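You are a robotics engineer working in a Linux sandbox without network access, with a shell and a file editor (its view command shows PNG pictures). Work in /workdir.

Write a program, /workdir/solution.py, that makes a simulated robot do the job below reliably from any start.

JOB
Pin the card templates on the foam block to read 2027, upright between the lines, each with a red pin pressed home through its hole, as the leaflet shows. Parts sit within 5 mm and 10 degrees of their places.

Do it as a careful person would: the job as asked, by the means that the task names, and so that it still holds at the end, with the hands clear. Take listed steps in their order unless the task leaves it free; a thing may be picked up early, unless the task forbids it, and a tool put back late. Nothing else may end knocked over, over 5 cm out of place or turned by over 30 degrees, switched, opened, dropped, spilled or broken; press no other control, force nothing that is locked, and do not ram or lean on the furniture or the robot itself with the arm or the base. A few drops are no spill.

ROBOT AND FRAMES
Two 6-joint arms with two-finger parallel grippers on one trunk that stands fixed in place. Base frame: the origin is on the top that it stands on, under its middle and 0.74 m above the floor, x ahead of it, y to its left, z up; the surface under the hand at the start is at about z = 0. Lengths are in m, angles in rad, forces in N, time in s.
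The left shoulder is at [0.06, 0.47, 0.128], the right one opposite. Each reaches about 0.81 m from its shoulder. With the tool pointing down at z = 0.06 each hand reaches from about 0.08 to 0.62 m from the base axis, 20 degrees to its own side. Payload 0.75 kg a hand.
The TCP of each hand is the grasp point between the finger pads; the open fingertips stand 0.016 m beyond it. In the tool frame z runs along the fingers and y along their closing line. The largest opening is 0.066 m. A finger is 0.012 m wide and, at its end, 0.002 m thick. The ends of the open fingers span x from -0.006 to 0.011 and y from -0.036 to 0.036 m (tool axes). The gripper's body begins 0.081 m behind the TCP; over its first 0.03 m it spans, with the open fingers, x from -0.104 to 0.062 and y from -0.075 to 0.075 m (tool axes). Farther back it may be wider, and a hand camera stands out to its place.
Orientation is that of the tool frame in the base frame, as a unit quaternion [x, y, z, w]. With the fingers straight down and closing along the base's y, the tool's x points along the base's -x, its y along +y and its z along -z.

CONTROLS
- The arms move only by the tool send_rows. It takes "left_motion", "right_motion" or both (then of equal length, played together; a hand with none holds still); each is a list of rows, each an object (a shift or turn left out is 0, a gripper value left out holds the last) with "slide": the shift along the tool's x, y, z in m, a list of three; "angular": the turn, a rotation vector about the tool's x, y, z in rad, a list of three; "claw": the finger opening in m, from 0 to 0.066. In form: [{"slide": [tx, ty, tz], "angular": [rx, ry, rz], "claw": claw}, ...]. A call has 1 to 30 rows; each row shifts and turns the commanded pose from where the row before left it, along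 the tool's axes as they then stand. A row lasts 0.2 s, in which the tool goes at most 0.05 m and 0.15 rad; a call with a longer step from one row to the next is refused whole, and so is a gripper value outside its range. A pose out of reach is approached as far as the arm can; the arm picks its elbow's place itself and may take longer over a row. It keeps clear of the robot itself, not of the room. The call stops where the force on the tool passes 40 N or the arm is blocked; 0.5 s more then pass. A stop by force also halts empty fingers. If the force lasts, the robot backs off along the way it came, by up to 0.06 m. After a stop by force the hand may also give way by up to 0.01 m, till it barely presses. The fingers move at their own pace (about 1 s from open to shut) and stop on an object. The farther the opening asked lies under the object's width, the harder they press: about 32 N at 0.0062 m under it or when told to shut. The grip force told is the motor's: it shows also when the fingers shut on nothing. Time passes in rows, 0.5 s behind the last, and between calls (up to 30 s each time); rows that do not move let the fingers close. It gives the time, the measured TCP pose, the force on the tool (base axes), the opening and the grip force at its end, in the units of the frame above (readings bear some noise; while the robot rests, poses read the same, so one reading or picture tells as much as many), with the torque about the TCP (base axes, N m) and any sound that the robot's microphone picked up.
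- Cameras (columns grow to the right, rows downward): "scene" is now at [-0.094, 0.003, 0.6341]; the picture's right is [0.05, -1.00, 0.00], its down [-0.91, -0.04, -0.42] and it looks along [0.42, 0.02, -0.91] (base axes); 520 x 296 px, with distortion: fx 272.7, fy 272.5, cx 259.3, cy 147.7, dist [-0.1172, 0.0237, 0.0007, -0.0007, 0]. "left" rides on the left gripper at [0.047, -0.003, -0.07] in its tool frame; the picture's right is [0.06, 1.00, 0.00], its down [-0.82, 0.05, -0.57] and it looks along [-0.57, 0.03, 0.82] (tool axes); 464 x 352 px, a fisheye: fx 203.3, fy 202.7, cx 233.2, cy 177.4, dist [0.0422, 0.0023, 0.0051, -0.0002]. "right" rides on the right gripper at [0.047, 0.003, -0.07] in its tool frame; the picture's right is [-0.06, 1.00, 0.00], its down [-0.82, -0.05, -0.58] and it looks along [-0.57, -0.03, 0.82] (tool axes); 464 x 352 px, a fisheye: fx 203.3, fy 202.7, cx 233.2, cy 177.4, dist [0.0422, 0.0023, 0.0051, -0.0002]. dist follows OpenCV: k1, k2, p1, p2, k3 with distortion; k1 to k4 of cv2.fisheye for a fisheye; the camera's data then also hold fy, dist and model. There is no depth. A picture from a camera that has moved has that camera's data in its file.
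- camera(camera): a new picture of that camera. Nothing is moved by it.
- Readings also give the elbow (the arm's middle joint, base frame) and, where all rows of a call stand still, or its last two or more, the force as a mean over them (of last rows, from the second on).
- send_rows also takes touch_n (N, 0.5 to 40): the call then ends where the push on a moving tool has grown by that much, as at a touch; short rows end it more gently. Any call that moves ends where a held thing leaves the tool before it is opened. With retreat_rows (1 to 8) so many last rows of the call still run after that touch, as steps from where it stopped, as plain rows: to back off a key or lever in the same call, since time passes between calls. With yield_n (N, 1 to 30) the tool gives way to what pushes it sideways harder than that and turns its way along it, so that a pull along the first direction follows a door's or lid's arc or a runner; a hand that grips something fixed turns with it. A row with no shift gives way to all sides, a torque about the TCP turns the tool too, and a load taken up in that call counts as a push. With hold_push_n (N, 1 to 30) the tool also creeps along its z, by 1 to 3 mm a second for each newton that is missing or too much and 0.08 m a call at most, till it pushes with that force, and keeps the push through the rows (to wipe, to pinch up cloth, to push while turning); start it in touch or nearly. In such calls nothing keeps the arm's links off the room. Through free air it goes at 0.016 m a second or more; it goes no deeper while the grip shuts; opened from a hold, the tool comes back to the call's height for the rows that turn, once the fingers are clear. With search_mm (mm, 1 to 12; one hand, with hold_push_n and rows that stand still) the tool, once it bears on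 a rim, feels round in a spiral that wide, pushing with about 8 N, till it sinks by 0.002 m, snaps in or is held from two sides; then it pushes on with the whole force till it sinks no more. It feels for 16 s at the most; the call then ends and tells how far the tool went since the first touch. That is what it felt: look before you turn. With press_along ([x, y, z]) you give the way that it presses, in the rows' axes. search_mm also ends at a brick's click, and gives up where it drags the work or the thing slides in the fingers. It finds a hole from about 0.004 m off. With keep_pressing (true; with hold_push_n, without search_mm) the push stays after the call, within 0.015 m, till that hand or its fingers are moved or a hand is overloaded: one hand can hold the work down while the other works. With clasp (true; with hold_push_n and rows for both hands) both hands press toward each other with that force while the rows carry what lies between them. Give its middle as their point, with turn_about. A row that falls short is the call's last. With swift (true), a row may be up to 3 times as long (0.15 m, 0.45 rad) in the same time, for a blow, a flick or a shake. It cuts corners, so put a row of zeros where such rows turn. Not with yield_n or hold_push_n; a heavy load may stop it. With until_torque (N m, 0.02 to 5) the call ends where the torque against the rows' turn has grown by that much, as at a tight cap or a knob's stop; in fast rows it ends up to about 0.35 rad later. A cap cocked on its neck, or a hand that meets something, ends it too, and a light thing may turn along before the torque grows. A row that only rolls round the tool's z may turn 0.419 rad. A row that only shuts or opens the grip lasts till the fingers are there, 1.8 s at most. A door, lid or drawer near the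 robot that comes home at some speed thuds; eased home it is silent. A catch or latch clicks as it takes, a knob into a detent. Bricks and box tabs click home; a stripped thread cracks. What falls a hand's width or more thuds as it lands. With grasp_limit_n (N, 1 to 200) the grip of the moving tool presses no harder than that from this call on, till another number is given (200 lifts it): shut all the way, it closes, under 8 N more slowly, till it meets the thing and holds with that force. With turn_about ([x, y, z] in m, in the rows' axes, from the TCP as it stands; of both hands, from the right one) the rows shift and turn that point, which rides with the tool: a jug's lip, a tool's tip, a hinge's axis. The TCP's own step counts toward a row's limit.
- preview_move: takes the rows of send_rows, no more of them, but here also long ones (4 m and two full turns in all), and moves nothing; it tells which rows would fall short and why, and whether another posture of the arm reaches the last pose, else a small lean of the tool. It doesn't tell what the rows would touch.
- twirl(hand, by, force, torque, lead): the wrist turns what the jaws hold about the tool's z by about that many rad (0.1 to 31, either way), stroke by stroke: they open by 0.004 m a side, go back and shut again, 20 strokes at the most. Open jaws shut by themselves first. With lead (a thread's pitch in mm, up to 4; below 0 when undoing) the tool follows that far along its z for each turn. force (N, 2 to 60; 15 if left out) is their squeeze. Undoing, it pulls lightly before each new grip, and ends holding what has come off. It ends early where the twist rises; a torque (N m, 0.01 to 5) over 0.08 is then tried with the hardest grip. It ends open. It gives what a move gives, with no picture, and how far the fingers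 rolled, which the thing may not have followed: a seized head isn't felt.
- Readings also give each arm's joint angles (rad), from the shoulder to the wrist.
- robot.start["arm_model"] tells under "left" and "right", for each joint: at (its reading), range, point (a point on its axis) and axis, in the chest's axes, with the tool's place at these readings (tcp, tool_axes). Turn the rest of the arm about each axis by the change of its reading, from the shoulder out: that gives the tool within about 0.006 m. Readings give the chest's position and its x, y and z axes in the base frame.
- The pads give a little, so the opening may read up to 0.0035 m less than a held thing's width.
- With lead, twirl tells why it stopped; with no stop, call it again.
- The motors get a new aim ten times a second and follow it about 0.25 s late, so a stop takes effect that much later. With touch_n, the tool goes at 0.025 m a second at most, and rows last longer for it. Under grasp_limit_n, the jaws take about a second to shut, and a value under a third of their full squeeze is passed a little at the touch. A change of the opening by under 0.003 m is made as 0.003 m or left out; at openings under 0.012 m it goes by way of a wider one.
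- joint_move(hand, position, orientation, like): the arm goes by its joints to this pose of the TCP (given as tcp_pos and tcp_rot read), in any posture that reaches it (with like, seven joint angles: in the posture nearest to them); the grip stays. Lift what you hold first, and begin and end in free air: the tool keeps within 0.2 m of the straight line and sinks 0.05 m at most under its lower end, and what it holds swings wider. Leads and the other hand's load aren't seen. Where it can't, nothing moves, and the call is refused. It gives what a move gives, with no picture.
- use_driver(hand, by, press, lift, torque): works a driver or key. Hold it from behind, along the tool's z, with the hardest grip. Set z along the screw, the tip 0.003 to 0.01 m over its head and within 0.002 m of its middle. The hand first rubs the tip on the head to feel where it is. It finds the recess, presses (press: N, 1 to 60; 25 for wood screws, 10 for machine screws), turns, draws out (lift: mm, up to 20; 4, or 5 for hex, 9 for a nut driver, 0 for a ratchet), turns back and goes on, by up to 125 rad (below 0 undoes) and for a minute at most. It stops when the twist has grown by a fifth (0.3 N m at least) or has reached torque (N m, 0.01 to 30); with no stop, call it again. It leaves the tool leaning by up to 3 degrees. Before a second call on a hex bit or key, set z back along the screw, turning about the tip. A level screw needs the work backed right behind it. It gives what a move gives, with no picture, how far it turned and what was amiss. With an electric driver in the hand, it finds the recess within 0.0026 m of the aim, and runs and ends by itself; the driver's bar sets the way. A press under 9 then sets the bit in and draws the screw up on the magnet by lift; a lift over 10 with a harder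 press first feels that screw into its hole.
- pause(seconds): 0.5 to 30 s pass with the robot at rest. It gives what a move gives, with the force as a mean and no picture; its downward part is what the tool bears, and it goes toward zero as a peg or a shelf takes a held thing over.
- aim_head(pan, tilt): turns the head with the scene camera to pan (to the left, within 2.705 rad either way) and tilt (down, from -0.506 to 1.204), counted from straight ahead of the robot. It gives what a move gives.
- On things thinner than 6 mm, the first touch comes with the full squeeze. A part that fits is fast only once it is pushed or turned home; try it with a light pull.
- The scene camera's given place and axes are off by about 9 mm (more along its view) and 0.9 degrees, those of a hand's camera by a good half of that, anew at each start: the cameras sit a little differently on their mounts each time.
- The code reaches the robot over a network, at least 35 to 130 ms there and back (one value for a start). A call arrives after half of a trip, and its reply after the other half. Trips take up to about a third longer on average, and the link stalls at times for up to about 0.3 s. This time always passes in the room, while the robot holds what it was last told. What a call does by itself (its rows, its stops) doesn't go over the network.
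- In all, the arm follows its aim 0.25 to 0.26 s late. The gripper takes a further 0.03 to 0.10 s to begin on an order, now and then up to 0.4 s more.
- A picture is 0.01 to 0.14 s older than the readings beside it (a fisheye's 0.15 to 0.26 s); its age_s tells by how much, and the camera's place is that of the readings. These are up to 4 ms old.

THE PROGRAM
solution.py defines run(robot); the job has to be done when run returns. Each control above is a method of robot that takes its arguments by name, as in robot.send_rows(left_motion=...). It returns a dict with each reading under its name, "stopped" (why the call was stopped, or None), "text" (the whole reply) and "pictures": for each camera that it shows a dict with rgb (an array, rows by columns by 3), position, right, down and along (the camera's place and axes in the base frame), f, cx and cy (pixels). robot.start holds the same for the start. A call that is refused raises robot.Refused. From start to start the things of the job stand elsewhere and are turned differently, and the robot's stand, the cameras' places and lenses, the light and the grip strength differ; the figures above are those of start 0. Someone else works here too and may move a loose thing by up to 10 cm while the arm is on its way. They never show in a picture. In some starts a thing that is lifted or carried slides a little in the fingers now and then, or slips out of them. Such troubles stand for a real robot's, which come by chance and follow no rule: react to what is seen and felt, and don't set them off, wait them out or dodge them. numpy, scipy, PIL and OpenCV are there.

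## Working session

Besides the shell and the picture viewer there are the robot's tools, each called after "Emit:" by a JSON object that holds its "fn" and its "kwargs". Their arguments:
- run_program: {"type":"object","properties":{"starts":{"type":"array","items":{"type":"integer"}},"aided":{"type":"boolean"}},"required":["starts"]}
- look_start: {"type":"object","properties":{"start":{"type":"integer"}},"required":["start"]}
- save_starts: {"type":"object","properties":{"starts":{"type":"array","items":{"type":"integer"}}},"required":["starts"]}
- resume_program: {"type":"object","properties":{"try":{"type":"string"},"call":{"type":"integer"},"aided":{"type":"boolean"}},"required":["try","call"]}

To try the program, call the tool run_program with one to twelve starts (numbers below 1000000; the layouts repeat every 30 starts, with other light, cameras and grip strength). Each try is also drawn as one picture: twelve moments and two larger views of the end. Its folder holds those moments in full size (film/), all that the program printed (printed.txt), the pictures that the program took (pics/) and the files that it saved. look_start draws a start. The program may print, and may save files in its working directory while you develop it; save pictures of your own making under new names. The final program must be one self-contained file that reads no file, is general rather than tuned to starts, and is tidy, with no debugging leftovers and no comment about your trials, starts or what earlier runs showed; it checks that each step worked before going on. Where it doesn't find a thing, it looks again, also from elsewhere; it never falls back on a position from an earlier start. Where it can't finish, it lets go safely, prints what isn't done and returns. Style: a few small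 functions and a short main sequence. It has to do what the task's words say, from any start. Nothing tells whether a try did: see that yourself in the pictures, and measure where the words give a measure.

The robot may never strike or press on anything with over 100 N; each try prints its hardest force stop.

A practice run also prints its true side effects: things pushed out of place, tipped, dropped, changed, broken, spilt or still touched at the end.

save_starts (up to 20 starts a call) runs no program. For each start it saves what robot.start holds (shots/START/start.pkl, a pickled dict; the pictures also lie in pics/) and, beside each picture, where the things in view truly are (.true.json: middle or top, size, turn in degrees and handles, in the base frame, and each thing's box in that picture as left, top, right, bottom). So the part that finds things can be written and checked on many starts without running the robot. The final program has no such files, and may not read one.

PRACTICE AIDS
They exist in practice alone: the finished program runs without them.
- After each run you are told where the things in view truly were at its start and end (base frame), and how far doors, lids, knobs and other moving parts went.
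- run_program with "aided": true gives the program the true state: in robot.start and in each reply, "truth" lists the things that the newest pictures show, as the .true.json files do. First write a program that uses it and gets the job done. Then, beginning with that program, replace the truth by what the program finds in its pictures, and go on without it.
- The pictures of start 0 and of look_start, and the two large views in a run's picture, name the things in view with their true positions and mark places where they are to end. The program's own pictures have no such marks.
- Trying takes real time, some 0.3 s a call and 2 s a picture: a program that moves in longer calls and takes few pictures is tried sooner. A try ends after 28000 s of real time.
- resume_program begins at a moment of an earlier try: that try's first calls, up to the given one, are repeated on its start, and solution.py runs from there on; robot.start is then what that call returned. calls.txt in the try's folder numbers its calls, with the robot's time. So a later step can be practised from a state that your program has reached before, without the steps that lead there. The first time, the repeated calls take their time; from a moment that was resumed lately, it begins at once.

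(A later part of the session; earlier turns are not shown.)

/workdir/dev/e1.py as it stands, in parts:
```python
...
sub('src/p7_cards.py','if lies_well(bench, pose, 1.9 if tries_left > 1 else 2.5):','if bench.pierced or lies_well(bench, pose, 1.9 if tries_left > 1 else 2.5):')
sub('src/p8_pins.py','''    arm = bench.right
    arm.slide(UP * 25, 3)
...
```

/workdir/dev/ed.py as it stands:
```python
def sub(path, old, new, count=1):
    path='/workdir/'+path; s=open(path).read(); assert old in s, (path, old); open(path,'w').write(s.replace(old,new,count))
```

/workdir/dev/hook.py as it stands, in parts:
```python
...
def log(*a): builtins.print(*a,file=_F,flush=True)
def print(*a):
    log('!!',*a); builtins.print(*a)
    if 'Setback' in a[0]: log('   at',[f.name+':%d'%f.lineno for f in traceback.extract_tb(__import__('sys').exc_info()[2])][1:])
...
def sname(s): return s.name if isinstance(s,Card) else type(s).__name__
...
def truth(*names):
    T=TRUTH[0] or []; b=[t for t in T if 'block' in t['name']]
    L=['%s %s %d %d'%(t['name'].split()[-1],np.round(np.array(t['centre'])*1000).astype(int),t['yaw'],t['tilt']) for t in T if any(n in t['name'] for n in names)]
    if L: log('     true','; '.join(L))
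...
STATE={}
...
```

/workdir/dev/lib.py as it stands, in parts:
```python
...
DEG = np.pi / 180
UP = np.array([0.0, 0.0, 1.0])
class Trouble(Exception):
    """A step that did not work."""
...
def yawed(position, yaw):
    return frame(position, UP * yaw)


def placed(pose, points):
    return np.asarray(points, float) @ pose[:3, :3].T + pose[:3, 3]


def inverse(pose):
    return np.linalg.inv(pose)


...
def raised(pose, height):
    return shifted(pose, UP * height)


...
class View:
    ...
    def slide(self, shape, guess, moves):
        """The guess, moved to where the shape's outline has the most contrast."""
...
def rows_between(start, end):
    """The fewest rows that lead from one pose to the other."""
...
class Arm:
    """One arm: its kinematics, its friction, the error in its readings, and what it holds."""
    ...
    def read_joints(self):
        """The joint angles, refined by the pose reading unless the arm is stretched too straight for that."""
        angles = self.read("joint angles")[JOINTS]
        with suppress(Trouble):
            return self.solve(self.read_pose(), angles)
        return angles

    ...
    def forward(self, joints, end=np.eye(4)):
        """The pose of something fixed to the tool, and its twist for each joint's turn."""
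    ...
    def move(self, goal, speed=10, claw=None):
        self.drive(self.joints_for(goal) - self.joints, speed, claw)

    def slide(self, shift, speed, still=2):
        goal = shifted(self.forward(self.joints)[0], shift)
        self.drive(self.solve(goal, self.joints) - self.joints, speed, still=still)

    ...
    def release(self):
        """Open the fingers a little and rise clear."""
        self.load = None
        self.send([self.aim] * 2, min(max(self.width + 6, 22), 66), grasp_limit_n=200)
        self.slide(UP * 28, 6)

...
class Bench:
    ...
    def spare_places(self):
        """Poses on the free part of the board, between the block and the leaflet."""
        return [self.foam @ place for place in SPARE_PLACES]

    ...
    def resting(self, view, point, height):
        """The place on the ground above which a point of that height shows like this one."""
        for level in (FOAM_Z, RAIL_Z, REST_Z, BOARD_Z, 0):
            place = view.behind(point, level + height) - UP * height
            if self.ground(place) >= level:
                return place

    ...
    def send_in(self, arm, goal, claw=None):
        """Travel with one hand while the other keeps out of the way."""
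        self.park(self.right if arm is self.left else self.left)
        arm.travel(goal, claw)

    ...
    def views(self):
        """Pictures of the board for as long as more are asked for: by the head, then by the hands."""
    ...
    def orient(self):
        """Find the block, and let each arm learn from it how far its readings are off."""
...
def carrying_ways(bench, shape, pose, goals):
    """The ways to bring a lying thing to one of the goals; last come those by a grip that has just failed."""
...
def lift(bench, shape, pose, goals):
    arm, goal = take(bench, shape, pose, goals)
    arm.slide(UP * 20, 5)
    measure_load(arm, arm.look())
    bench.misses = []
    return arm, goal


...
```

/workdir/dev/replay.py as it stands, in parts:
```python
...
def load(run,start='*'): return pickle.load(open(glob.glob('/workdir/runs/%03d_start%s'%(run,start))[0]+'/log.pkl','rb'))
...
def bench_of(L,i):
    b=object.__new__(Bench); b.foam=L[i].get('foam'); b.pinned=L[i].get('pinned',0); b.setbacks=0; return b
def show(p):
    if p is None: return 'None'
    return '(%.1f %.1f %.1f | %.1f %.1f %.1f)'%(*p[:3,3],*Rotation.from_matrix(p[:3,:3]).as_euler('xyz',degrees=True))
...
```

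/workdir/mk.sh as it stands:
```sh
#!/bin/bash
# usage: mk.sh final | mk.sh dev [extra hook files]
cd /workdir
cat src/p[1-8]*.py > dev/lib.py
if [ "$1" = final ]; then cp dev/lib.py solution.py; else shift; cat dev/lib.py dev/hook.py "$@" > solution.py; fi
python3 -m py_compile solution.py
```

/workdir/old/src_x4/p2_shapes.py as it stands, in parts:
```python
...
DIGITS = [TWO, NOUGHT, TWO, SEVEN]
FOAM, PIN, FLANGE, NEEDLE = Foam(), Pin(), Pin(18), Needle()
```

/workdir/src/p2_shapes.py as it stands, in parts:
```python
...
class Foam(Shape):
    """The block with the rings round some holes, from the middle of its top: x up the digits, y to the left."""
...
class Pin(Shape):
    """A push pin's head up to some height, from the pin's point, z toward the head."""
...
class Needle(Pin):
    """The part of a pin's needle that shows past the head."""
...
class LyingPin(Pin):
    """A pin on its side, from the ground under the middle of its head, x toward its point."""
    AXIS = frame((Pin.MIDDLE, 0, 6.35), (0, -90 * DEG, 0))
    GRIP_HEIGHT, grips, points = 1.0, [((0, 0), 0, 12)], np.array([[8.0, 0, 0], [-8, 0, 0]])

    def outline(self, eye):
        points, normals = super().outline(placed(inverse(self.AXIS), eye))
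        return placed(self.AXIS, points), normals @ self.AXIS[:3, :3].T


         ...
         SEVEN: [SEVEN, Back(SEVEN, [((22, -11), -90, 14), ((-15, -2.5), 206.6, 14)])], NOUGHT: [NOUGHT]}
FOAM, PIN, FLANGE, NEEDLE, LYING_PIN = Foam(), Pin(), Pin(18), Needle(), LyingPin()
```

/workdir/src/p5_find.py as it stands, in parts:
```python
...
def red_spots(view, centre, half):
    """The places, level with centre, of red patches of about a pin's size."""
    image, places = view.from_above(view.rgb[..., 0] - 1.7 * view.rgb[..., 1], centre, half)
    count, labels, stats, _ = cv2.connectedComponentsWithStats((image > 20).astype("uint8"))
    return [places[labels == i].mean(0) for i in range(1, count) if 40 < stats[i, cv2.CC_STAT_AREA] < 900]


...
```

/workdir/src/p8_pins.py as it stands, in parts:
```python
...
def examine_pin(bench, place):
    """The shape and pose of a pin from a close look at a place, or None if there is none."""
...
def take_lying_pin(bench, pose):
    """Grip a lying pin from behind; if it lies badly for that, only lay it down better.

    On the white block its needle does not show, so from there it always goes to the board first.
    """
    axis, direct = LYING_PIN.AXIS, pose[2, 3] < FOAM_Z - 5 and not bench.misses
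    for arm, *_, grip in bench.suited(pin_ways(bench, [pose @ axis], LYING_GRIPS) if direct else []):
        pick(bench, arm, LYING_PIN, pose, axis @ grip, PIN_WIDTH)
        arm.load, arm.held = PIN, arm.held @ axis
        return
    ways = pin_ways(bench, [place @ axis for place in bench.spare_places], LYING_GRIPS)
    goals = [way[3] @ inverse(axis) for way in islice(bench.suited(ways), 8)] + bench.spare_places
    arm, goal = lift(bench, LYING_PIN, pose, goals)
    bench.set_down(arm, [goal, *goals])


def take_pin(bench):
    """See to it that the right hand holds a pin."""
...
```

```bash
cd /workdir; python3 - <<'EOF'
import sys; sys.path.insert(0,'dev')
from ed import sub
sub('src/p2_shapes.py','''    GRIP_HEIGHT, grips, points = 1.0, [((0, 0), 0, 12)], np.array([[8.0, 0, 0], [-8, 0, 0]])

''','''    GRIP_HEIGHT, points = 1.0, np.array([[8.0, 0, 0], [-8, 0, 0]])

    def __init__(self, grips):
        super().__init__()
        self.grips = grips

''')
sub('src/p2_shapes.py','''FOAM, PIN, FLANGE, NEEDLE, LYING_PIN = Foam(), Pin(), Pin(18), Needle(), LyingPin()
''','''FOAM, PIN, FLANGE, NEEDLE = Foam(), Pin(), Pin(18), Needle()
LYING_PIN, CORNERED_PIN = LyingPin([((0, 0), 0, 12)]), LyingPin([((7.5, y), 90, 31.6) for y in (0, 3, -3)])
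''')
sub('src/p8_pins.py','''    On the white block its needle does not show, so from there it always goes to the board first.
''','''    On the white block its needle does not show, so from there it always goes to the board first.
    One that leaves no room for a finger beside it is taken by its two ends.
''')
sub('src/p8_pins.py','''    arm, goal = lift(bench, LYING_PIN, pose, goals)
''','''    shape = LYING_PIN if carrying_ways(bench, LYING_PIN, pose, goals[:1]) else CORNERED_PIN
    arm, goal = lift(bench, shape, pose, goals)
''')
EOF
cat > dev/gap.py <<'EOF'


# ---- dev: drop a pin beside the rail over and over
import random
RNG=random.Random()
def find_pin(bench):
    for view in bench.views():
        spots = red_spots(view, placed(bench.foam, (30, 0, -16)), (170, 400))
        places = [bench.resting(view, spot, 8) for spot in spots]
        for place in sorted(places, key=lambda place: (place[2], -place[1]))[:2]:
            found = examine_pin(bench, place)
            if found:
                log('  found',sname(found[0]),show(inverse(bench.foam)@found[1])); truth('pin','block')
                return found
    raise Trouble("no loose pin is in sight")
def work(bench):
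    bench.orient()
    arm=bench.right
    while STATE.setdefault('n',0)<5:
        take_pin(bench); STATE['n']+=1; log('HOLDS'); bench.setbacks=0
        arm.slide(UP*25,5)
        goal=bench.foam@yawed((RNG.uniform(-10,35),RNG.uniform(-160,-153),-38),-40*DEG)@inverse(arm.held)
        bench.send_in(arm,goal); arm.move(raised(goal,15)); arm.release()
PATIENCE=3
EOF
./mk.sh dev dev/gap.py
cat > dev/qg.py <<'EOF'
from replay import *
L=load(44,8); i=len(L)-1
b=bench_of(L,i); b.pinned=3; b.misses=[]
def arm(side):
    j=max(k for k,e in enumerate(L) if e['state'].get('side')==side); return view(L,j).owner
b.left,b.right=b.arms=arm('left'),arm('right')
for p in [(28,-153.4,-161),(28,-153.4,180),(28,-153.4,0),(20,-160,0),(20,-160,90),(20,-167,0),(-30,-153.4,0),(58.5,-60,90),(58.5,0,90),(-58.5,-60,90),(41.5,-220,90),(2.5,-220,90)]:
    pose=b.foam@yawed((*p[:2],-42),p[2]*DEG)
    print(p,[len(carrying_ways(b,s,pose,b.spare_places[:1])) for s in (LYING_PIN,CORNERED_PIN)])
EOF
cd dev; python3 qg.py
```

```text
(28, -153.4, -161) [0, 1]
(28, -153.4, 180) [0, 9]
(28, -153.4, 0) [0, 9]
(20, -160, 0) [0, 21]
(20, -160, 90) [7, 0]
(20, -167, 0) [0, 24]
(-30, -153.4, 0) [0, 1]
(58.5, -60, 90) [0, 8]
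(58.5, 0, 90) [0, 14]
(-58.5, -60, 90) [0, 0]
(41.5, -220, 90) [0, 9]
(2.5, -220, 90) [0, 3]
```

Emit:
{"fn": "run_program", "kwargs": {"starts": [1,8,25], "aided": true}}

```text
start 1: the program ran to its end; ended at 324 s after 180 calls; force stops 0; side effects: none; picture: runs/045_start1/film.png
truly, at the start (base frame, m): punched card two middle [0.245, 0.182, 0.019], turned -90.0 degrees; punched card nought middle [0.141, 0.182, 0.019], turned -90.0 degrees; punched card two middle [0.141, 0.258, 0.019], turned -90.0 degrees; punched card seven middle [0.245, 0.258, 0.019], turned -90.0 degrees; red push pin middle [0.153, -0.186, 0.029], turned -90.0 degrees; red push pin middle [0.153, -0.214, 0.029], turned -90.0 degrees; red push pin middle [0.153, -0.242, 0.029], turned -90.0 degrees; red push pin middle [0.153, -0.27, 0.029], turned -90.0 degrees; template leaflet middle [0.465, 0.002, 0.133], turned -93.0 degrees; template work board middle [0.193, 0.0, 0.014], turned -90.0 degrees; ruled foam block middle [0.131, 0.0, 0.032], turned -90.0 degrees
truly, at the end (base frame, m): punched card two middle [0.245, 0.182, 0.019], turned -90.0 degrees; punched card nought middle [0.141, 0.182, 0.019], turned -90.0 degrees; punched card two middle [0.141, 0.258, 0.019], turned -90.0 degrees; punched card seven middle [0.245, 0.258, 0.019], turned -90.0 degrees; red push pin middle [0.133, -0.168, 0.017], turned 165.0 degrees; red push pin middle [0.152, -0.215, 0.029], turned -90.0 degrees; red push pin middle [0.153, -0.242, 0.029], turned -90.0 degrees; red push pin middle [0.153, -0.27, 0.029], turned -90.0 degrees; template work board middle [0.193, 0.0, 0.014], turned -90.0 degrees; ruled foam block middle [0.131, 0.0, 0.032], turned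 -90.0 degrees; template leaflet middle [0.465, 0.002, 0.133], turned -93.0 degrees
Setback with 0 digits pinned: the pin is not seen where it should be.
Setback with 0 digits pinned: no hand can get to the pin.
Setback with 0 digits pinned: no hand can get to the pin.
Setback with 0 digits pinned: the right hand fell short of its aim.
Not done: the digits 2, 0, 2, 7 are not pinned.

start 8: the program ran to its end; ended at 200 s after 99 calls; force stops 0; side effects: none; picture: runs/045_start8/film.png
truly, at the start (base frame, m): punched card two middle [0.245, 0.132, 0.019], turned -90.0 degrees; punched card nought middle [0.141, 0.132, 0.019], turned -90.0 degrees; punched card two middle [0.141, 0.208, 0.019], turned -90.0 degrees; punched card seven middle [0.245, 0.208, 0.019], turned -90.0 degrees; red push pin middle [0.153, -0.236, 0.029], turned -90.0 degrees; red push pin middle [0.153, -0.264, 0.029], turned -90.0 degrees; red push pin middle [0.153, -0.292, 0.029], turned -90.0 degrees; red push pin middle [0.153, -0.32, 0.029], turned -90.0 degrees; template leaflet middle [0.474, -0.048, 0.133], turned -93.0 degrees; template work board middle [0.193, -0.05, 0.014], turned -90.0 degrees; ruled foam block middle [0.131, -0.05, 0.032], turned -90.0 degrees
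truly, at the end (base frame, m): punched card two middle [0.245, 0.132, 0.019], turned -90.0 degrees; punched card nought middle [0.141, 0.132, 0.019], turned -90.0 degrees; punched card two middle [0.141, 0.208, 0.019], turned -90.0 degrees; punched card seven middle [0.245, 0.208, 0.019], turned -90.0 degrees; red push pin middle [0.142, -0.2, 0.017], turned -90.0 degrees; red push pin middle [0.152, -0.265, 0.029], turned -90.0 degrees; red push pin middle [0.153, -0.292, 0.029], turned -90.0 degrees; red push pin middle [0.153, -0.32, 0.029], turned -90.0 degrees; template work board middle [0.193, -0.05, 0.014], turned -90.0 degrees; ruled foam block middle [0.131, -0.05, 0.032], turned -90.0 degrees; template leaflet middle [0.474, -0.048, 0.133], turned -93.0 degrees
Setback with 0 digits pinned: the pin is not seen where it should be.
Setback with 0 digits pinned: the pin is not seen where it should be.
Setback with 0 digits pinned: the pin is not seen where it should be.
Not done: the digits 2, 0, 2, 7 are not pinned.

start 25: the program ran to its end; ended at 505 s after 314 calls; force stops 0; side effects: none; picture: runs/045_start25/film.png
truly, at the start (base frame, m): punched card two middle [0.345, 0.232, 0.019], turned -90.0 degrees; punched card nought middle [0.241, 0.232, 0.019], turned -90.0 degrees; punched card two middle [0.241, 0.308, 0.019], turned -90.0 degrees; punched card seven middle [0.345, 0.308, 0.019], turned -90.0 degrees; red push pin middle [0.253, -0.136, 0.029], turned -90.0 degrees; red push pin middle [0.253, -0.164, 0.029], turned -90.0 degrees; red push pin middle [0.253, -0.192, 0.029], turned -90.0 degrees; red push pin middle [0.253, -0.22, 0.029], turned -90.0 degrees; ruled foam block middle [0.231, 0.05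, 0.032], turned -90.0 degrees; template work board middle [0.293, 0.05, 0.014], turned -90.0 degrees; template leaflet middle [0.557, 0.099, 0.133], turned -87.0 degrees
truly, at the end (base frame, m): punched card two middle [0.345, 0.232, 0.019], turned -90.0 degrees; punched card nought middle [0.241, 0.232, 0.019], turned -90.0 degrees; punched card two middle [0.241, 0.308, 0.019], turned -90.0 degrees; punched card seven middle [0.345, 0.308, 0.019], turned -90.0 degrees; red push pin middle [0.345, 0.05, 0.017], turned 89.0 degrees; red push pin middle [0.252, -0.165, 0.029], turned -90.0 degrees; red push pin middle [0.253, -0.192, 0.029], turned -90.0 degrees; red push pin middle [0.253, -0.22, 0.029], turned -90.0 degrees; ruled foam block middle [0.231, 0.05, 0.032], turned -90.0 degrees; template work board middle [0.293, 0.05, 0.014], turned -90.0 degrees; template leaflet middle [0.557, 0.099, 0.133], turned -87.0 degrees
Setback with 0 digits pinned: the pin is not seen where it should be.
Setback with 0 digits pinned: no pin lies so that it can be pressed in.
Setback with 0 digits pinned: no pin lies so that it can be pressed in.
Not done: the digits 2, 0, 2, 7 are not pinned.
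```

```bash
cd /workdir; for s in 1 8 25; do echo == $s; grep -v "^    v" runs/045_start$s/log.txt | sed 's/; block.*//; s/pin \[[^]]* 29\] -90 0;\?//g' | cut -c1-150 | head -70; done
```

```text
== 1
  found Pin (23.5 -186.6 -39.5 | 0.0 0.0 -0.1)
     true    
  pick right Pin w 11.5 h-25 l29 call 23
  miss [0.4 1.  0.5] F [2.  1.3 3.5]
  grip 11.2 33.5
HOLDS
  found LyingPin (-24.5 -177.5 -42.4 | -0.0 -0.0 47.3)
     true pin [ 109 -171   17] -42 90;   
  pick right LyingPin w 12 h47 l19 call 48
  miss [-0.5  0.3 -0.6] F [ 0.7 -0.2  2.7]
  grip 10.9 33.1
!! Setback with 0 digits pinned: the pin is not seen where it should be.
   at ['work:1532', 'take_pin:1265', 'take_lying_pin:1256', 'lift:1009', 'g:1473', 'measure_load:1017', 'expect:474']
  set_down right pin (100.0 0.0 -42.0 | 0.0 0.0 -0.0) call 62
  found LyingPin (98.9 1.8 -42.0 | -0.0 -0.0 -0.3)
     true pin [237   2  17] -90 90;   
  pick left LyingPin w 12 h0 l19 call 86
  miss [-0.1  0.5  0.4] F [ 0.9 -0.6  2.1]
  grip 10.9 33.1
  set_down left pin (100.0 -60.0 -42.0 | 0.0 0.0 90.0) call 100
  found LyingPin (104.7 -63.1 -41.8 | -0.0 0.0 88.5)
     true pin [233 -58  17] -2 90;   
  pick right LyingPin w 11.5 h88 l34 call 116
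  miss [-0.2  0.2 -1.5] F [0.  1.  2.2]
  grip 10.9 33.1
HOLDS
  found LyingPin (2.5 -156.6 -41.9 | 0.0 -0.0 -104.5)
     true pin [ 133 -168   17] 165 90;   
!! Setback with 0 digits pinned: no hand can get to the pin.
   at ['work:1532', 'take_pin:1265', 'take_lying_pin:1256', 'lift:1007', 'take:1001', 'choose:852']
  found LyingPin (5.9 -157.3 -41.9 | -0.0 -0.0 -102.3)
     true pin [ 133 -168   17] 165 90;   
!! Setback with 0 digits pinned: no hand can get to the pin.
   at ['work:1532', 'take_pin:1265', 'take_lying_pin:1256', 'lift:1007', 'take:1001', 'choose:852']
  found LyingPin (5.6 -158.3 -41.7 | -0.0 -0.0 -102.3)
     true pin [ 133 -168   17] 165 90;   
  pick right LyingPin w 12 h-102 l19 call 175
  #178 right hand out of reach, approached as far as the arm can: row 4 (row 4: the arm would meet the robot's body; short by 0.004 m and 0.017 rad)
!! Setback with 0 digits pinned: the right hand fell short of its aim.
   at ['work:1532', 'take_pin:1265', 'take_lying_pin:1256', 'lift:1007', 'take:1002', 'g:1473', 'pick:959', 'move:657', 'drive:654', 'send:1463', 'sen
!! Not done: the digits 2, 0, 2, 7 are not pinned.
END cpu 20 views 50 t 324
== 8
  found Pin (22.2 -185.6 -39.5 | 0.0 0.0 -0.4)
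     true    
  pick right Pin w 11.5 h-25 l29 call 23
  miss [0.6 1.3 0.2] F [2.3 0.6 3.8]
  grip 11.2 30.9
HOLDS
  found LyingPin (10.7 -147.7 -26.5 | -0.0 0.0 -0.4)
     true pin [ 142 -200   17] -90 90;   
  pick right LyingPin w 31.6 h90 l20 call 48
!! Setback with 0 digits pinned: the pin is not seen where it should be.
   at ['work:1532', 'take_pin:1265', 'take_lying_pin:1256', 'lift:1007', 'take:1002', 'g:1473', 'pick:960', 'expect:474']
  found LyingPin (9.7 -146.5 -26.6 | -0.0 0.0 0.8)
     true pin [ 142 -200   17] -90 90;   
  pick right LyingPin w 31.6 h-88 l19 call 69
!! Setback with 0 digits pinned: the pin is not seen where it should be.
   at ['work:1532', 'take_pin:1265', 'take_lying_pin:1256', 'lift:1007', 'take:1002', 'g:1473', 'pick:960', 'expect:474']
  found LyingPin (9.9 -147.1 -26.5 | -0.0 0.0 -0.2)
     true pin [ 142 -200   17] -90 90;   
  pick right LyingPin w 31.6 h90 l20 call 91
!! Setback with 0 digits pinned: the pin is not seen where it should be.
   at ['work:1532', 'take_pin:1265', 'take_lying_pin:1256', 'lift:1007', 'take:1002', 'g:1473', 'pick:960', 'expect:474']
!! Not done: the digits 2, 0, 2, 7 are not pinned.
END cpu 14 views 31 t 200
== 25
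  found Pin (24.7 -187.9 -39.4 | 0.0 0.0 -0.2)
     true    
  pick right Pin w 11.5 h-25 l29 call 23
  miss [1.1 0.5 0.6] F [2.  2.3 4.6]
  grip 11.1 31.2
HOLDS
  found LyingPin (4.4 -173.9 -42.0 | -0.0 0.0 57.0)
     true pin [ 237 -116   17] 145 90;   
  pick right LyingPin w 31.6 h-32 l19 call 50
!! Setback with 0 digits pinned: the pin is not seen where it should be.
   at ['work:1532', 'take_pin:1265', 'take_lying_pin:1256', 'lift:1007', 'take:1002', 'g:1473', 'pick:960', 'expect:474']
  found LyingPin (-33.7 -244.8 -42.0 | 0.0 -0.0 57.2)
     true pin [ 200 -186   17] 149 90;   
  pick right LyingPin w 12 h-122 l20 call 69
  miss [-0.6 -0.2  0. ] F [0.7 1.2 2.5]
  grip 11.1 31.3
  set_down right pin (100.0 -0.0 -42.0 | -0.0 0.0 0.0) call 83
  found LyingPin (101.6 -2.4 -42.0 | 0.0 0.0 0.1)
     true pin [341  48  17] 90 90;   
  pick left LyingPin w 12 h0 l19 call 100
  miss [-1.  -0.3 -1.1] F [-0.1  0.4  1.7]
  grip 11.1 31.3
  set_down left pin (100.0 -0.0 -42.0 | -0.0 0.0 0.0) call 115
  found LyingPin (98.2 2.2 -41.9 | -0.0 0.0 -2.4)
     true pin [339  51  17] 88 90;   
  pick left LyingPin w 12 h-2 l19 call 131
  miss [-0.1  0.3  0.6] F [ 0.4 -0.1  1.1]
  grip 11.1 30.3
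  inhand shift (0.4 -0.1 0.9 | 0.0 -0.3 3.3) 11.1
  set_down left pin (100.0 -0.0 -42.0 | -0.0 0.0 0.0) call 145
  found LyingPin (98.8 -0.2 -42.0 | -0.0 0.0 -2.7)
     true pin [342  48  17] 88 90;   
  pick left LyingPin w 12 h-2 l19 call 161
  miss [-1.   0.6 -1.6] F [ 0.7 -0.8  1.2]
  grip 11.1 30.4
  inhand shift (-0.2 0.1 0.6 | -0.0 1.6 3.0) 11.1
  set_down left pin (100.0 -0.0 -42.0 | -0.0 0.0 0.0) call 175
!! Setback with 0 digits pinned: no pin lies so that it can be pressed in.
   at ['work:1532', 'take_pin:1267']
  found LyingPin (103.6 -0.6 -42.0 | 0.0 0.0 -2.1)
     true pin [343  49  17] 88 90;   
  pick left LyingPin w 12 h-1 l19 call 199
  miss [-0.3 -0.3  0. ] F [-0.4 -0.7  1.6]
  grip 11.1 30.7
  inhand shift (-0.2 -0.6 1.6 | 0.1 1.1 1.9) 11.1
  set_down left pin (100.0 0.0 -42.0 | -0.0 0.0 0.0) call 213
  found LyingPin (98.1 2.0 -42.0 | 0.0 0.0 -0.8)
     true pin [339  51  17] 89 90;   
  pick left LyingPin w 12 h0 l19 call 229
  miss [ 0.  -0.2 -0.3] F [ 1.4 -0.5  2.1]
  grip 11.1 31.1
  inhand shift (0.3 -0.6 0.7 | 0.1 1.1 3.1) 11.1
  set_down left pin (100.0 0.0 -42.0 | -0.0 0.0 0.0) call 243
  found LyingPin (99.0 -1.1 -42.0 | 0.0 0.0 -3.0)
     true pin [342  48  17] 88 90;   
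  pick left LyingPin w 12 h-2 l19 call 259
  miss [ 0.2 -0.2  0.4] F [0.7 0.5 2. ]
  grip 11.1 30.9
  inhand shift (0.1 -0.5 0.4 | 0.1 -0.3 2.6) 11.1
  set_down left pin (100.0 0.0 -42.0 | -0.0 0.0 0.0) call 273
  found LyingPin (97.0 0.8 -42.0 | 0.0 0.0 -2.1)
     true pin [342  49  17] 88 90;   
  pick left LyingPin w 12 h-1 l19 call 289
  miss [ 0.1 -0.3  0.7] F [ 0.8 -0.2  2.4]
  grip 11.1 31.1
  set_down left pin (100.0 0.0 -42.0 | -0.0 0.0 0.0) call 303
!! Setback with 0 digits pinned: no pin lies so that it can be pressed in.
   at ['work:1532', 'take_pin:1267']
!! Not done: the digits 2, 0, 2, 7 are not pinned.
END cpu 50 views 80 t 505
```

```bash
cd /workdir; cp old/c14/p8_pins.py src/p8_pins.py; python3 - <<'EOF'
import sys; sys.path.insert(0,'dev')
from ed import sub
sub('src/p2_shapes.py','''    GRIP_HEIGHT, points = 1.0, np.array([[8.0, 0, 0], [-8, 0, 0]])

    def __init__(self, grips):
        super().__init__()
        self.grips = grips

''','''    GRIP_HEIGHT, grips, points = 1.0, [((0, 0), 0, 12)], np.array([[8.0, 0, 0], [-8, 0, 0]])

''')
sub('src/p2_shapes.py','''FOAM, PIN, FLANGE, NEEDLE = Foam(), Pin(), Pin(18), Needle()
LYING_PIN, CORNERED_PIN = LyingPin([((0, 0), 0, 12)]), LyingPin([((7.5, y), 90, 31.6) for y in (0, 3, -3)])
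''','''FOAM, PIN, FLANGE, NEEDLE, LYING_PIN = Foam(), Pin(), Pin(18), Needle(), LyingPin()
''')
EOF
diff -r src old/c14
cat > dev/drop2.py <<'EOF'


# ---- dev: let go of cards in mid travel
import random
RNG=random.Random()
DROP=dict(count={})
_send2=Arm.send
def send(s,aims,claw=None,**k):
    b=BENCH[0]
    names=[f.name for f in traceback.extract_stack()]
    if (isinstance(s.load,Card) and s.load is b.card and claw is None and not k and 'travel' in names and 'slide' not in names and len(aims)>5
            and DROP['count'].get(b.pinned,0)<1+(b.pinned in(1,3))):
        DROP['count'][b.pinned]=DROP['count'].get(b.pinned,0)+1
        n=RNG.randint(1,len(aims)-3)
        load=s.load; s.load=None
        poses=[s.forward(a)[0] for a in [s.aim,*aims[:n+1]]]
        rows=[r for a,c in zip(poses,poses[1:]) for r in rows_between(a,c)]
        rows[max(len(rows)-2,0)]['claw']=min(s.width+6,66)/1000
        s.reply=s.robot.send_rows(**{s.side+'_motion':rows},grasp_limit_n=200)
        s.joints=s.read_joints(); s.aim=aims[n]
        log(' DROP',load.name,show(inverse(b.foam)@s.pose@s.held))
        s.release(); raise Trouble('test drop')
    return _send2(s,aims,claw,**k)
Arm.send=send
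EOF
./mk.sh dev dev/drop2.py
```

```text
diff -r src/p2_shapes.py old/c14/p2_shapes.py
32,36c32,33
<     """A thing with an outline; colour() gives an image in which it is brighter than its ground.
< 
<     It is sought in cells of GRAIN mm; dark things narrower than CLUTTER cells may lie on it.
<     """
<     GRAIN, CLUTTER, RADIUS, HIDDEN_BY, LEANS = 1.0, 1, 40, ["fingers"], [(20, 27, 34), (10, 0)]
---
>     """A thing with an outline; colour() gives an image in which it is brighter than its ground."""
>     GRAIN, RADIUS, HIDDEN_BY, LEANS = 1.0, 40, ["fingers"], [(20, 27, 34), (10, 0)]
49c46
<     HALF, TOP, RADIUS, GRAIN, CLUTTER = np.array([42.0, 132.0]), 0.0, 160, 3.0, 7
---
>     HALF, TOP, RADIUS, GRAIN = np.array([42.0, 132.0]), 0.0, 160, 3.0
diff -r src/p5_find.py old/c14/p5_find.py
9c9
<     image, cells = grey_closing(image, shape.CLUTTER), int(radius / step)
---
>     cells = int(radius / step)
```

Emit:
{"fn": "run_program", "kwargs": {"starts": [3,10,11,18,21,29,4,6], "aided": true}}

```text
start 3: the program ran to its end; ended at 1240 s after 662 calls; force stops 0; side effects: none; picture: runs/046_start3/film.png
truly, at the start (base frame, m): punched card two middle [0.245, 0.182, 0.019], turned -90.0 degrees; punched card nought middle [0.141, 0.182, 0.019], turned -90.0 degrees; punched card two middle [0.141, 0.258, 0.019], turned -90.0 degrees; punched card seven middle [0.245, 0.258, 0.019], turned -90.0 degrees; red push pin middle [0.153, -0.186, 0.029], turned -90.0 degrees; red push pin middle [0.153, -0.214, 0.029], turned -90.0 degrees; red push pin middle [0.153, -0.242, 0.029], turned -90.0 degrees; red push pin middle [0.153, -0.27, 0.029], turned -90.0 degrees; template leaflet middle [0.456, -0.03, 0.133], turned -94.0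 degrees; template work board middle [0.193, 0.0, 0.014], turned -90.0 degrees; ruled foam block middle [0.131, 0.0, 0.032], turned -90.0 degrees
truly, at the end (base frame, m): punched card two middle [0.132, 0.094, 0.054], turned -89.0 degrees; punched card nought middle [0.147, 0.105, 0.065], turned -87.0 degrees; punched card two middle [0.141, 0.258, 0.019], turned -90.0 degrees; punched card seven middle [0.245, 0.258, 0.019], turned -90.0 degrees; red push pin middle [0.153, -0.186, 0.029], turned -90.0 degrees; red push pin middle [0.153, -0.214, 0.029], turned -90.0 degrees; red push pin middle [0.153, -0.242, 0.029], turned -90.0 degrees; red push pin middle [0.126, 0.094, 0.056], turned -100.0 degrees; ruled foam block middle [0.131, 0.0, 0.032], turned -90.0 degrees; template work board middle [0.193, 0.0, 0.014], turned -90.0 degrees; template leaflet middle [0.456, -0.03, 0.133], turned -94.0 degrees
Setback with 0 digits pinned: test drop.
Setback with 1 digits pinned: test drop.
Setback with 1 digits pinned: no loose 0 is in sight.
Setback with 1 digits pinned: no loose 0 is in sight.
Setback with 1 digits pinned: no loose 0 is in sight.
Setback with 1 digits pinned: no loose 0 is in sight.
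Setback with 1 digits pinned: no loose 0 is in sight.
Setback with 1 digits pinned: no loose 0 is in sight.
Setback with 1 digits pinned: no loose 0 is in sight.
Setback with 1 digits pinned: no loose 0 is in sight.
Setback with 1 digits pinned: no loose 0 is in sight.
Setback with 1 digits pinned: no loose 0 is in sight.
Setback with 1 digits pinned: no loose 0 is in sight.
Setback with 1 digits pinned: no loose 0 is in sight.
Setback with 1 digits pinned: no loose 0 is in sight.
Setback with 1 digits pinned: no loose 0 is in sight.
Not done: the digits 0, 2, 7 are not pinned.

start 10: the program ran to its end; ended at 1227 s after 663 calls; force stops 0; side effects: none; picture: runs/046_start10/film.png
truly, at the start (base frame, m): punched card two middle [0.345, 0.082, 0.019], turned -90.0 degrees; punched card nought middle [0.241, 0.082, 0.019], turned -90.0 degrees; punched card two middle [0.241, 0.158, 0.019], turned -90.0 degrees; punched card seven middle [0.345, 0.158, 0.019], turned -90.0 degrees; red push pin middle [0.253, -0.286, 0.029], turned -90.0 degrees; red push pin middle [0.253, -0.314, 0.029], turned -90.0 degrees; red push pin middle [0.253, -0.342, 0.029], turned -90.0 degrees; red push pin middle [0.253, -0.37, 0.029], turned -90.0 degrees; ruled foam block middle [0.231, -0.1, 0.032], turned -90.0 degrees; template work board middle [0.293, -0.1, 0.014], turned -90.0 degrees; template leaflet middle [0.57, -0.138, 0.133], turned -86.0 degrees; door lever middle [0.722, 0.762, 0.281], turned to -0.0 degrees (shut 0.0, open 40.0)
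truly, at the end (base frame, m): punched card two middle [0.23, -0.007, 0.054], turned -89.0 degrees; punched card nought middle [0.239, -0.016, 0.067], turned -98.0 degrees; punched card two middle [0.241, 0.158, 0.019], turned -90.0 degrees; punched card seven middle [0.345, 0.158, 0.019], turned -90.0 degrees; red push pin middle [0.253, -0.286, 0.029], turned -90.0 degrees; red push pin middle [0.253, -0.314, 0.029], turned -90.0 degrees; red push pin middle [0.253, -0.342, 0.029], turned -90.0 degrees; red push pin middle [0.224, -0.006, 0.056], turned -102.0 degrees; ruled foam block middle [0.23, -0.1, 0.032], turned -90.0 degrees; template work board middle [0.293, -0.1, 0.014], turned -90.0 degrees; template leaflet middle [0.57, -0.138, 0.133], turned -86.0 degrees
truly, parts that move: door lever turns from 0 (shut) to 40 (open) degrees: -0 at the start, -0 to -0 on the way, -0 at the end
Setback with 0 digits pinned: test drop.
Setback with 1 digits pinned: test drop.
Setback with 1 digits pinned: no loose 0 is in sight.
Setback with 1 digits pinned: no loose 0 is in sight.
Setback with 1 digits pinned: no loose 0 is in sight.
Setback with 1 digits pinned: no loose 0 is in sight.
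Setback with 1 digits pinned: no loose 0 is in sight.
Setback with 1 digits pinned: no loose 0 is in sight.
Setback with 1 digits pinned: no loose 0 is in sight.
Setback with 1 digits pinned: no loose 0 is in sight.
Setback with 1 digits pinned: no loose 0 is in sight.
Setback with 1 digits pinned: no loose 0 is in sight.
Setback with 1 digits pinned: no loose 0 is in sight.
Setback with 1 digits pinned: no loose 0 is in sight.
Setback with 1 digits pinned: no loose 0 is in sight.
Setback with 1 digits pinned: no loose 0 is in sight.
Not done: the digits 0, 2, 7 are not pinned.

start 11: the program ran to its end; ended at 1091 s after 668 calls; force stops 0; side effects: none; picture: runs/046_start11/film.png
truly, at the start (base frame, m): punched card two middle [0.245, 0.132, 0.019], turned -90.0 degrees; punched card nought middle [0.141, 0.132, 0.019], turned -90.0 degrees; punched card two middle [0.141, 0.208, 0.019], turned -90.0 degrees; punched card seven middle [0.245, 0.208, 0.019], turned -90.0 degrees; red push pin middle [0.153, -0.236, 0.029], turned -90.0 degrees; red push pin middle [0.153, -0.264, 0.029], turned -90.0 degrees; red push pin middle [0.153, -0.292, 0.029], turned -90.0 degrees; red push pin middle [0.153, -0.32, 0.029], turned -90.0 degrees; template work board middle [0.193, -0.05, 0.014], turned -90.0 degrees; ruled foam block middle [0.131, -0.05, 0.032], turned -90.0 degrees; template leaflet middle [0.458, -0.123, 0.133], turned -90.0 degrees
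truly, at the end (base frame, m): punched card two middle [0.13, -0.081, 0.054], turned -90.0 degrees; punched card nought middle [0.129, -0.019, 0.054], turned -90.0 degrees; punched card two middle [0.131, 0.043, 0.054], turned -89.0 degrees; punched card seven middle [0.131, -0.144, 0.054], turned -89.0 degrees; red push pin middle [0.13, -0.15, 0.056], turned -101.0 degrees; red push pin middle [0.124, -0.082, 0.056], turned -107.0 degrees; red push pin middle [0.152, -0.019, 0.056], turned -101.0 degrees; red push pin middle [0.124, 0.044, 0.056], turned -148.0 degrees; template leaflet middle [0.458, -0.123, 0.133], turned -90.0 degrees; template work board middle [0.193, -0.05, 0.014], turned -90.0 degrees; ruled foam block middle [0.13, -0.051, 0.032], turned -90.0 degrees
Setback with 0 digits pinned: test drop.
Setback with 1 digits pinned: test drop.
Setback with 1 digits pinned: test drop.
Setback with 2 digits pinned: test drop.
Setback with 3 digits pinned: the rows must be a list of 1 to 30 entries.
Setback with 3 digits pinned: the rows must be a list of 1 to 30 entries.
All four digits are pinned upright.

start 18: the program ran to its end; ended at 1464 s after 789 calls; force stops 0; side effects: none; picture: runs/046_start18/film.png
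truly, at the start (base frame, m): punched card two middle [0.245, 0.232, 0.019], turned -90.0 degrees; punched card nought middle [0.141, 0.232, 0.019], turned -90.0 degrees; punched card two middle [0.141, 0.308, 0.019], turned -90.0 degrees; punched card seven middle [0.245, 0.308, 0.019], turned -90.0 degrees; red push pin middle [0.153, -0.136, 0.029], turned -90.0 degrees; red push pin middle [0.153, -0.164, 0.029], turned -90.0 degrees; red push pin middle [0.153, -0.192, 0.029], turned -90.0 degrees; red push pin middle [0.153, -0.22, 0.029], turned -90.0 degrees; template leaflet middle [0.458, 0.035, 0.133], turned -91.0 degrees; template work board middle [0.193, 0.05, 0.014], turned -90.0 degrees; ruled foam block middle [0.131, 0.05, 0.032], turned -90.0 degrees
truly, at the end (base frame, m): punched card two middle [0.133, 0.145, 0.054], turned -91.0 degrees; punched card nought middle [0.151, 0.157, 0.064], turned -94.0 degrees; punched card two middle [0.141, 0.308, 0.019], turned -90.0 degrees; punched card seven middle [0.245, 0.308, 0.019], turned -90.0 degrees; red push pin middle [0.153, -0.136, 0.029], turned -90.0 degrees; red push pin middle [0.153, -0.164, 0.029], turned -90.0 degrees; red push pin middle [0.153, -0.192, 0.029], turned -90.0 degrees; red push pin middle [0.126, 0.145, 0.056], turned -102.0 degrees; ruled foam block middle [0.131, 0.05, 0.032], turned -90.0 degrees; template work board middle [0.193, 0.05, 0.014], turned -90.0 degrees; template leaflet middle [0.458, 0.035, 0.133], turned -91.0 degrees
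Setback with 0 digits pinned: test drop.
Setback with 0 digits pinned: stopped in row 4 (left hand): the held thing left the tool; the commanded pose is now the measured one.
Setback with 0 digits pinned: the left hand has no proper hold.
Setback with 1 digits pinned: test drop.
Setback with 1 digits pinned: no loose 0 is in sight.
Setback with 1 digits pinned: no loose 0 is in sight.
Setback with 1 digits pinned: no loose 0 is in sight.
Setback with 1 digits pinned: no loose 0 is in sight.
Setback with 1 digits pinned: no loose 0 is in sight.
Setback with 1 digits pinned: no loose 0 is in sight.
Setback with 1 digits pinned: no loose 0 is in sight.
Setback with 1 digits pinned: no loose 0 is in sight.
Setback with 1 digits pinned: no loose 0 is in sight.
Setback with 1 digits pinned: no loose 0 is in sight.
Setback with 1 digits pinned: no loose 0 is in sight.
Setback with 1 digits pinned: no loose 0 is in sight.
Setback with 1 digits pinned: no loose 0 is in sight.
Setback with 1 digits pinned: no loose 0 is in sight.
Not done: the digits 0, 2, 7 are not pinned.

start 21: the program ran to its end; ended at 1381 s after 724 calls; force stops 0; side effects: none; picture: runs/046_start21/film.png
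truly, at the start (base frame, m): punched card two middle [0.295, 0.182, 0.019], turned -90.0 degrees; punched card nought middle [0.191, 0.182, 0.019], turned -90.0 degrees; punched card two middle [0.191, 0.258, 0.019], turned -90.0 degrees; punched card seven middle [0.295, 0.258, 0.019], turned -90.0 degrees; red push pin middle [0.203, -0.186, 0.029], turned -90.0 degrees; red push pin middle [0.203, -0.214, 0.029], turned -90.0 degrees; red push pin middle [0.203, -0.242, 0.029], turned -90.0 degrees; red push pin middle [0.203, -0.27, 0.029], turned -90.0 degrees; template leaflet middle [0.511, 0.024, 0.133], turned -88.0 degrees; template work board middle [0.243, 0.0, 0.014], turned -90.0 degrees; ruled foam block middle [0.181, 0.0, 0.032], turned -90.0 degrees
truly, at the end (base frame, m): punched card two middle [0.252, 0.124, 0.02], turned -92.0 degrees; punched card nought middle [0.198, 0.086, 0.065], turned -92.0 degrees; punched card two middle [0.181, 0.094, 0.054], turned -90.0 degrees; punched card seven middle [0.295, 0.258, 0.019], turned -90.0 degrees; red push pin middle [0.203, -0.186, 0.029], turned -90.0 degrees; red push pin middle [0.203, -0.214, 0.029], turned -90.0 degrees; red push pin middle [0.203, -0.242, 0.029], turned -90.0 degrees; red push pin middle [0.174, 0.094, 0.056], turned -102.0 degrees; ruled foam block middle [0.18, -0.001, 0.032], turned -90.0 degrees; template work board middle [0.243, 0.0, 0.014], turned -90.0 degrees; template leaflet middle [0.511, 0.024, 0.133], turned -88.0 degrees
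Setback with 0 digits pinned: test drop.
Setback with 1 digits pinned: test drop.
Setback with 1 digits pinned: no loose 0 is in sight.
Setback with 1 digits pinned: no loose 0 is in sight.
Setback with 1 digits pinned: no loose 0 is in sight.
Setback with 1 digits pinned: no loose 0 is in sight.
Setback with 1 digits pinned: no loose 0 is in sight.
Setback with 1 digits pinned: no loose 0 is in sight.
Setback with 1 digits pinned: no loose 0 is in sight.
Setback with 1 digits pinned: no loose 0 is in sight.
Setback with 1 digits pinned: no loose 0 is in sight.
Setback with 1 digits pinned: no loose 0 is in sight.
Setback with 1 digits pinned: no loose 0 is in sight.
Setback with 1 digits pinned: no loose 0 is in sight.
Setback with 1 digits pinned: no loose 0 is in sight.
Setback with 1 digits pinned: no loose 0 is in sight.
Not done: the digits 0, 2, 7 are not pinned.

start 29: the program ran to its end; ended at 1239 s after 761 calls; force stops 0; side effects: none; picture: runs/046_start29/film.png
truly, at the start (base frame, m): punched card two middle [0.345, 0.232, 0.019], turned -90.0 degrees; punched card nought middle [0.241, 0.232, 0.019], turned -90.0 degrees; punched card two middle [0.241, 0.308, 0.019], turned -90.0 degrees; punched card seven middle [0.345, 0.308, 0.019], turned -90.0 degrees; red push pin middle [0.253, -0.136, 0.029], turned -90.0 degrees; red push pin middle [0.253, -0.164, 0.029], turned -90.0 degrees; red push pin middle [0.253, -0.192, 0.029], turned -90.0 degrees; red push pin middle [0.253, -0.22, 0.029], turned -90.0 degrees; ruled foam block middle [0.231, 0.05, 0.032], turned -90.0 degrees; template work board middle [0.293, 0.05, 0.014], turned -90.0 degrees; template leaflet middle [0.573, -0.053, 0.133], turned -90.0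 degrees
truly, at the end (base frame, m): punched card two middle [0.231, 0.145, 0.054], turned -89.0 degrees; punched card nought middle [0.231, 0.08, 0.054], turned -88.0 degrees; punched card two middle [0.23, 0.018, 0.054], turned -89.0 degrees; punched card seven middle [0.23, -0.045, 0.054], turned -89.0 degrees; red push pin middle [0.231, -0.05, 0.056], turned -103.0 degrees; red push pin middle [0.225, 0.018, 0.056], turned -102.0 degrees; red push pin middle [0.253, 0.081, 0.056], turned -138.0 degrees; red push pin middle [0.225, 0.144, 0.056], turned -150.0 degrees; ruled foam block middle [0.231, 0.05, 0.032], turned -90.0 degrees; template work board middle [0.293, 0.05, 0.014], turned -90.0 degrees; template leaflet middle [0.573, -0.053, 0.133], turned -90.0 degrees
Setback with 0 digits pinned: test drop.
Setback with 0 digits pinned: stopped in row 5 (left hand): the held thing left the tool; the commanded pose is now the measured one.
Setback with 0 digits pinned: the 2 is not seen where it should be.
Setback with 0 digits pinned: stopped in row 6 (left hand): the held thing left the tool; the commanded pose is now the measured one.
Setback with 1 digits pinned: test drop.
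Setback with 1 digits pinned: no loose 0 is in sight.
Setback with 1 digits pinned: test drop.
Setback with 2 digits pinned: test drop.
Setback with 3 digits pinned: test drop.
Setback with 3 digits pinned: test drop.
Setback with 3 digits pinned: stopped in row 8 (left hand): the held thing left the tool; the commanded pose is now the measured one.
All four digits are pinned upright.

start 4: the program ran to its end; ended at 1409 s after 827 calls; force stops 0; side effects: none; picture: runs/046_start4/film.png
truly, at the start (base frame, m): punched card two middle [0.245, 0.182, 0.019], turned -90.0 degrees; punched card nought middle [0.141, 0.182, 0.019], turned -90.0 degrees; punched card two middle [0.141, 0.258, 0.019], turned -90.0 degrees; punched card seven middle [0.245, 0.258, 0.019], turned -90.0 degrees; red push pin middle [0.153, -0.186, 0.029], turned -90.0 degrees; red push pin middle [0.153, -0.214, 0.029], turned -90.0 degrees; red push pin middle [0.153, -0.242, 0.029], turned -90.0 degrees; red push pin middle [0.153, -0.27, 0.029], turned -90.0 degrees; template leaflet middle [0.445, 0.068, 0.133], turned -91.0 degrees; template work board middle [0.193, 0.0, 0.014], turned -90.0 degrees; ruled foam block middle [0.131, 0.0, 0.032], turned -90.0 degrees
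truly, at the end (base frame, m): punched card two middle [0.131, -0.032, 0.054], turned -90.0 degrees; punched card nought middle [0.13, 0.03, 0.054], turned -90.0 degrees; punched card two middle [0.131, 0.094, 0.054], turned -89.0 degrees; punched card seven middle [0.13, -0.095, 0.054], turned -90.0 degrees; red push pin middle [0.131, -0.1, 0.056], turned -102.0 degrees; red push pin middle [0.125, -0.032, 0.056], turned -102.0 degrees; red push pin middle [0.153, 0.031, 0.056], turned -102.0 degrees; red push pin middle [0.125, 0.094, 0.056], turned -102.0 degrees; template leaflet middle [0.445, 0.068, 0.133], turned -91.0 degrees; ruled foam block middle [0.131, -0.001, 0.032], turned -90.0 degrees; template work board middle [0.193, 0.0, 0.014], turned -90.0 degrees
Setback with 0 digits pinned: test drop.
Setback with 1 digits pinned: test drop.
Setback with 1 digits pinned: test drop.
Setback with 2 digits pinned: test drop.
Setback with 3 digits pinned: test drop.
Setback with 3 digits pinned: the rows must be a list of 1 to 30 entries.
Setback with 3 digits pinned: something is in the left hand's way.
Setback with 3 digits pinned: the left hand has no proper hold.
Setback with 3 digits pinned: something is in the left hand's way.
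Setback with 3 digits pinned: something is in the left hand's way.
Setback with 3 digits pinned: something is in the left hand's way.
Setback with 3 digits pinned: something is in the left hand's way.
Setback with 3 digits pinned: something is in the left hand's way.
All four digits are pinned upright.

start 6: the program ran to its end; ended at 1272 s after 753 calls; force stops 0; side effects: none; picture: runs/046_start6/film.png
truly, at the start (base frame, m): punched card two middle [0.295, 0.232, 0.019], turned -90.0 degrees; punched card nought middle [0.191, 0.232, 0.019], turned -90.0 degrees; punched card two middle [0.191, 0.308, 0.019], turned -90.0 degrees; punched card seven middle [0.295, 0.308, 0.019], turned -90.0 degrees; red push pin middle [0.203, -0.136, 0.029], turned -90.0 degrees; red push pin middle [0.203, -0.164, 0.029], turned -90.0 degrees; red push pin middle [0.203, -0.192, 0.029], turned -90.0 degrees; red push pin middle [0.203, -0.22, 0.029], turned -90.0 degrees; ruled foam block middle [0.181, 0.05, 0.032], turned -90.0 degrees; template work board middle [0.243, 0.05, 0.014], turned -90.0 degrees; template leaflet middle [0.53, 0.021, 0.133], turned -91.0 degrees
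truly, at the end (base frame, m): punched card two middle [0.18, 0.144, 0.054], turned -91.0 degrees; punched card nought middle [0.181, 0.081, 0.054], turned -89.0 degrees; punched card two middle [0.181, 0.019, 0.054], turned -91.0 degrees; punched card seven middle [0.18, -0.044, 0.054], turned -90.0 degrees; red push pin middle [0.18, -0.05, 0.056], turned -113.0 degrees; red push pin middle [0.174, 0.018, 0.056], turned -101.0 degrees; red push pin middle [0.202, 0.081, 0.056], turned -109.0 degrees; red push pin middle [0.174, 0.144, 0.056], turned -132.0 degrees; ruled foam block middle [0.18, 0.049, 0.032], turned -90.0 degrees; template work board middle [0.243, 0.05, 0.014], turned -90.0 degrees; template leaflet middle [0.53, 0.021, 0.133], turned -91.0 degrees
Setback with 0 digits pinned: test drop.
Setback with 1 digits pinned: test drop.
Setback with 1 digits pinned: test drop.
Setback with 2 digits pinned: test drop.
Setback with 2 digits pinned: stopped in row 6 (left hand): the held thing left the tool; the commanded pose is now the measured one.
Setback with 2 digits pinned: stopped in row 5 (left hand): the held thing left the tool; the commanded pose is now the measured one.
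Setback with 2 digits pinned: stopped in row 27 (left hand): the held thing left the tool; the commanded pose is now the measured one.
Setback with 3 digits pinned: test drop.
Setback with 3 digits pinned: test drop.
All four digits are pinned upright.
```

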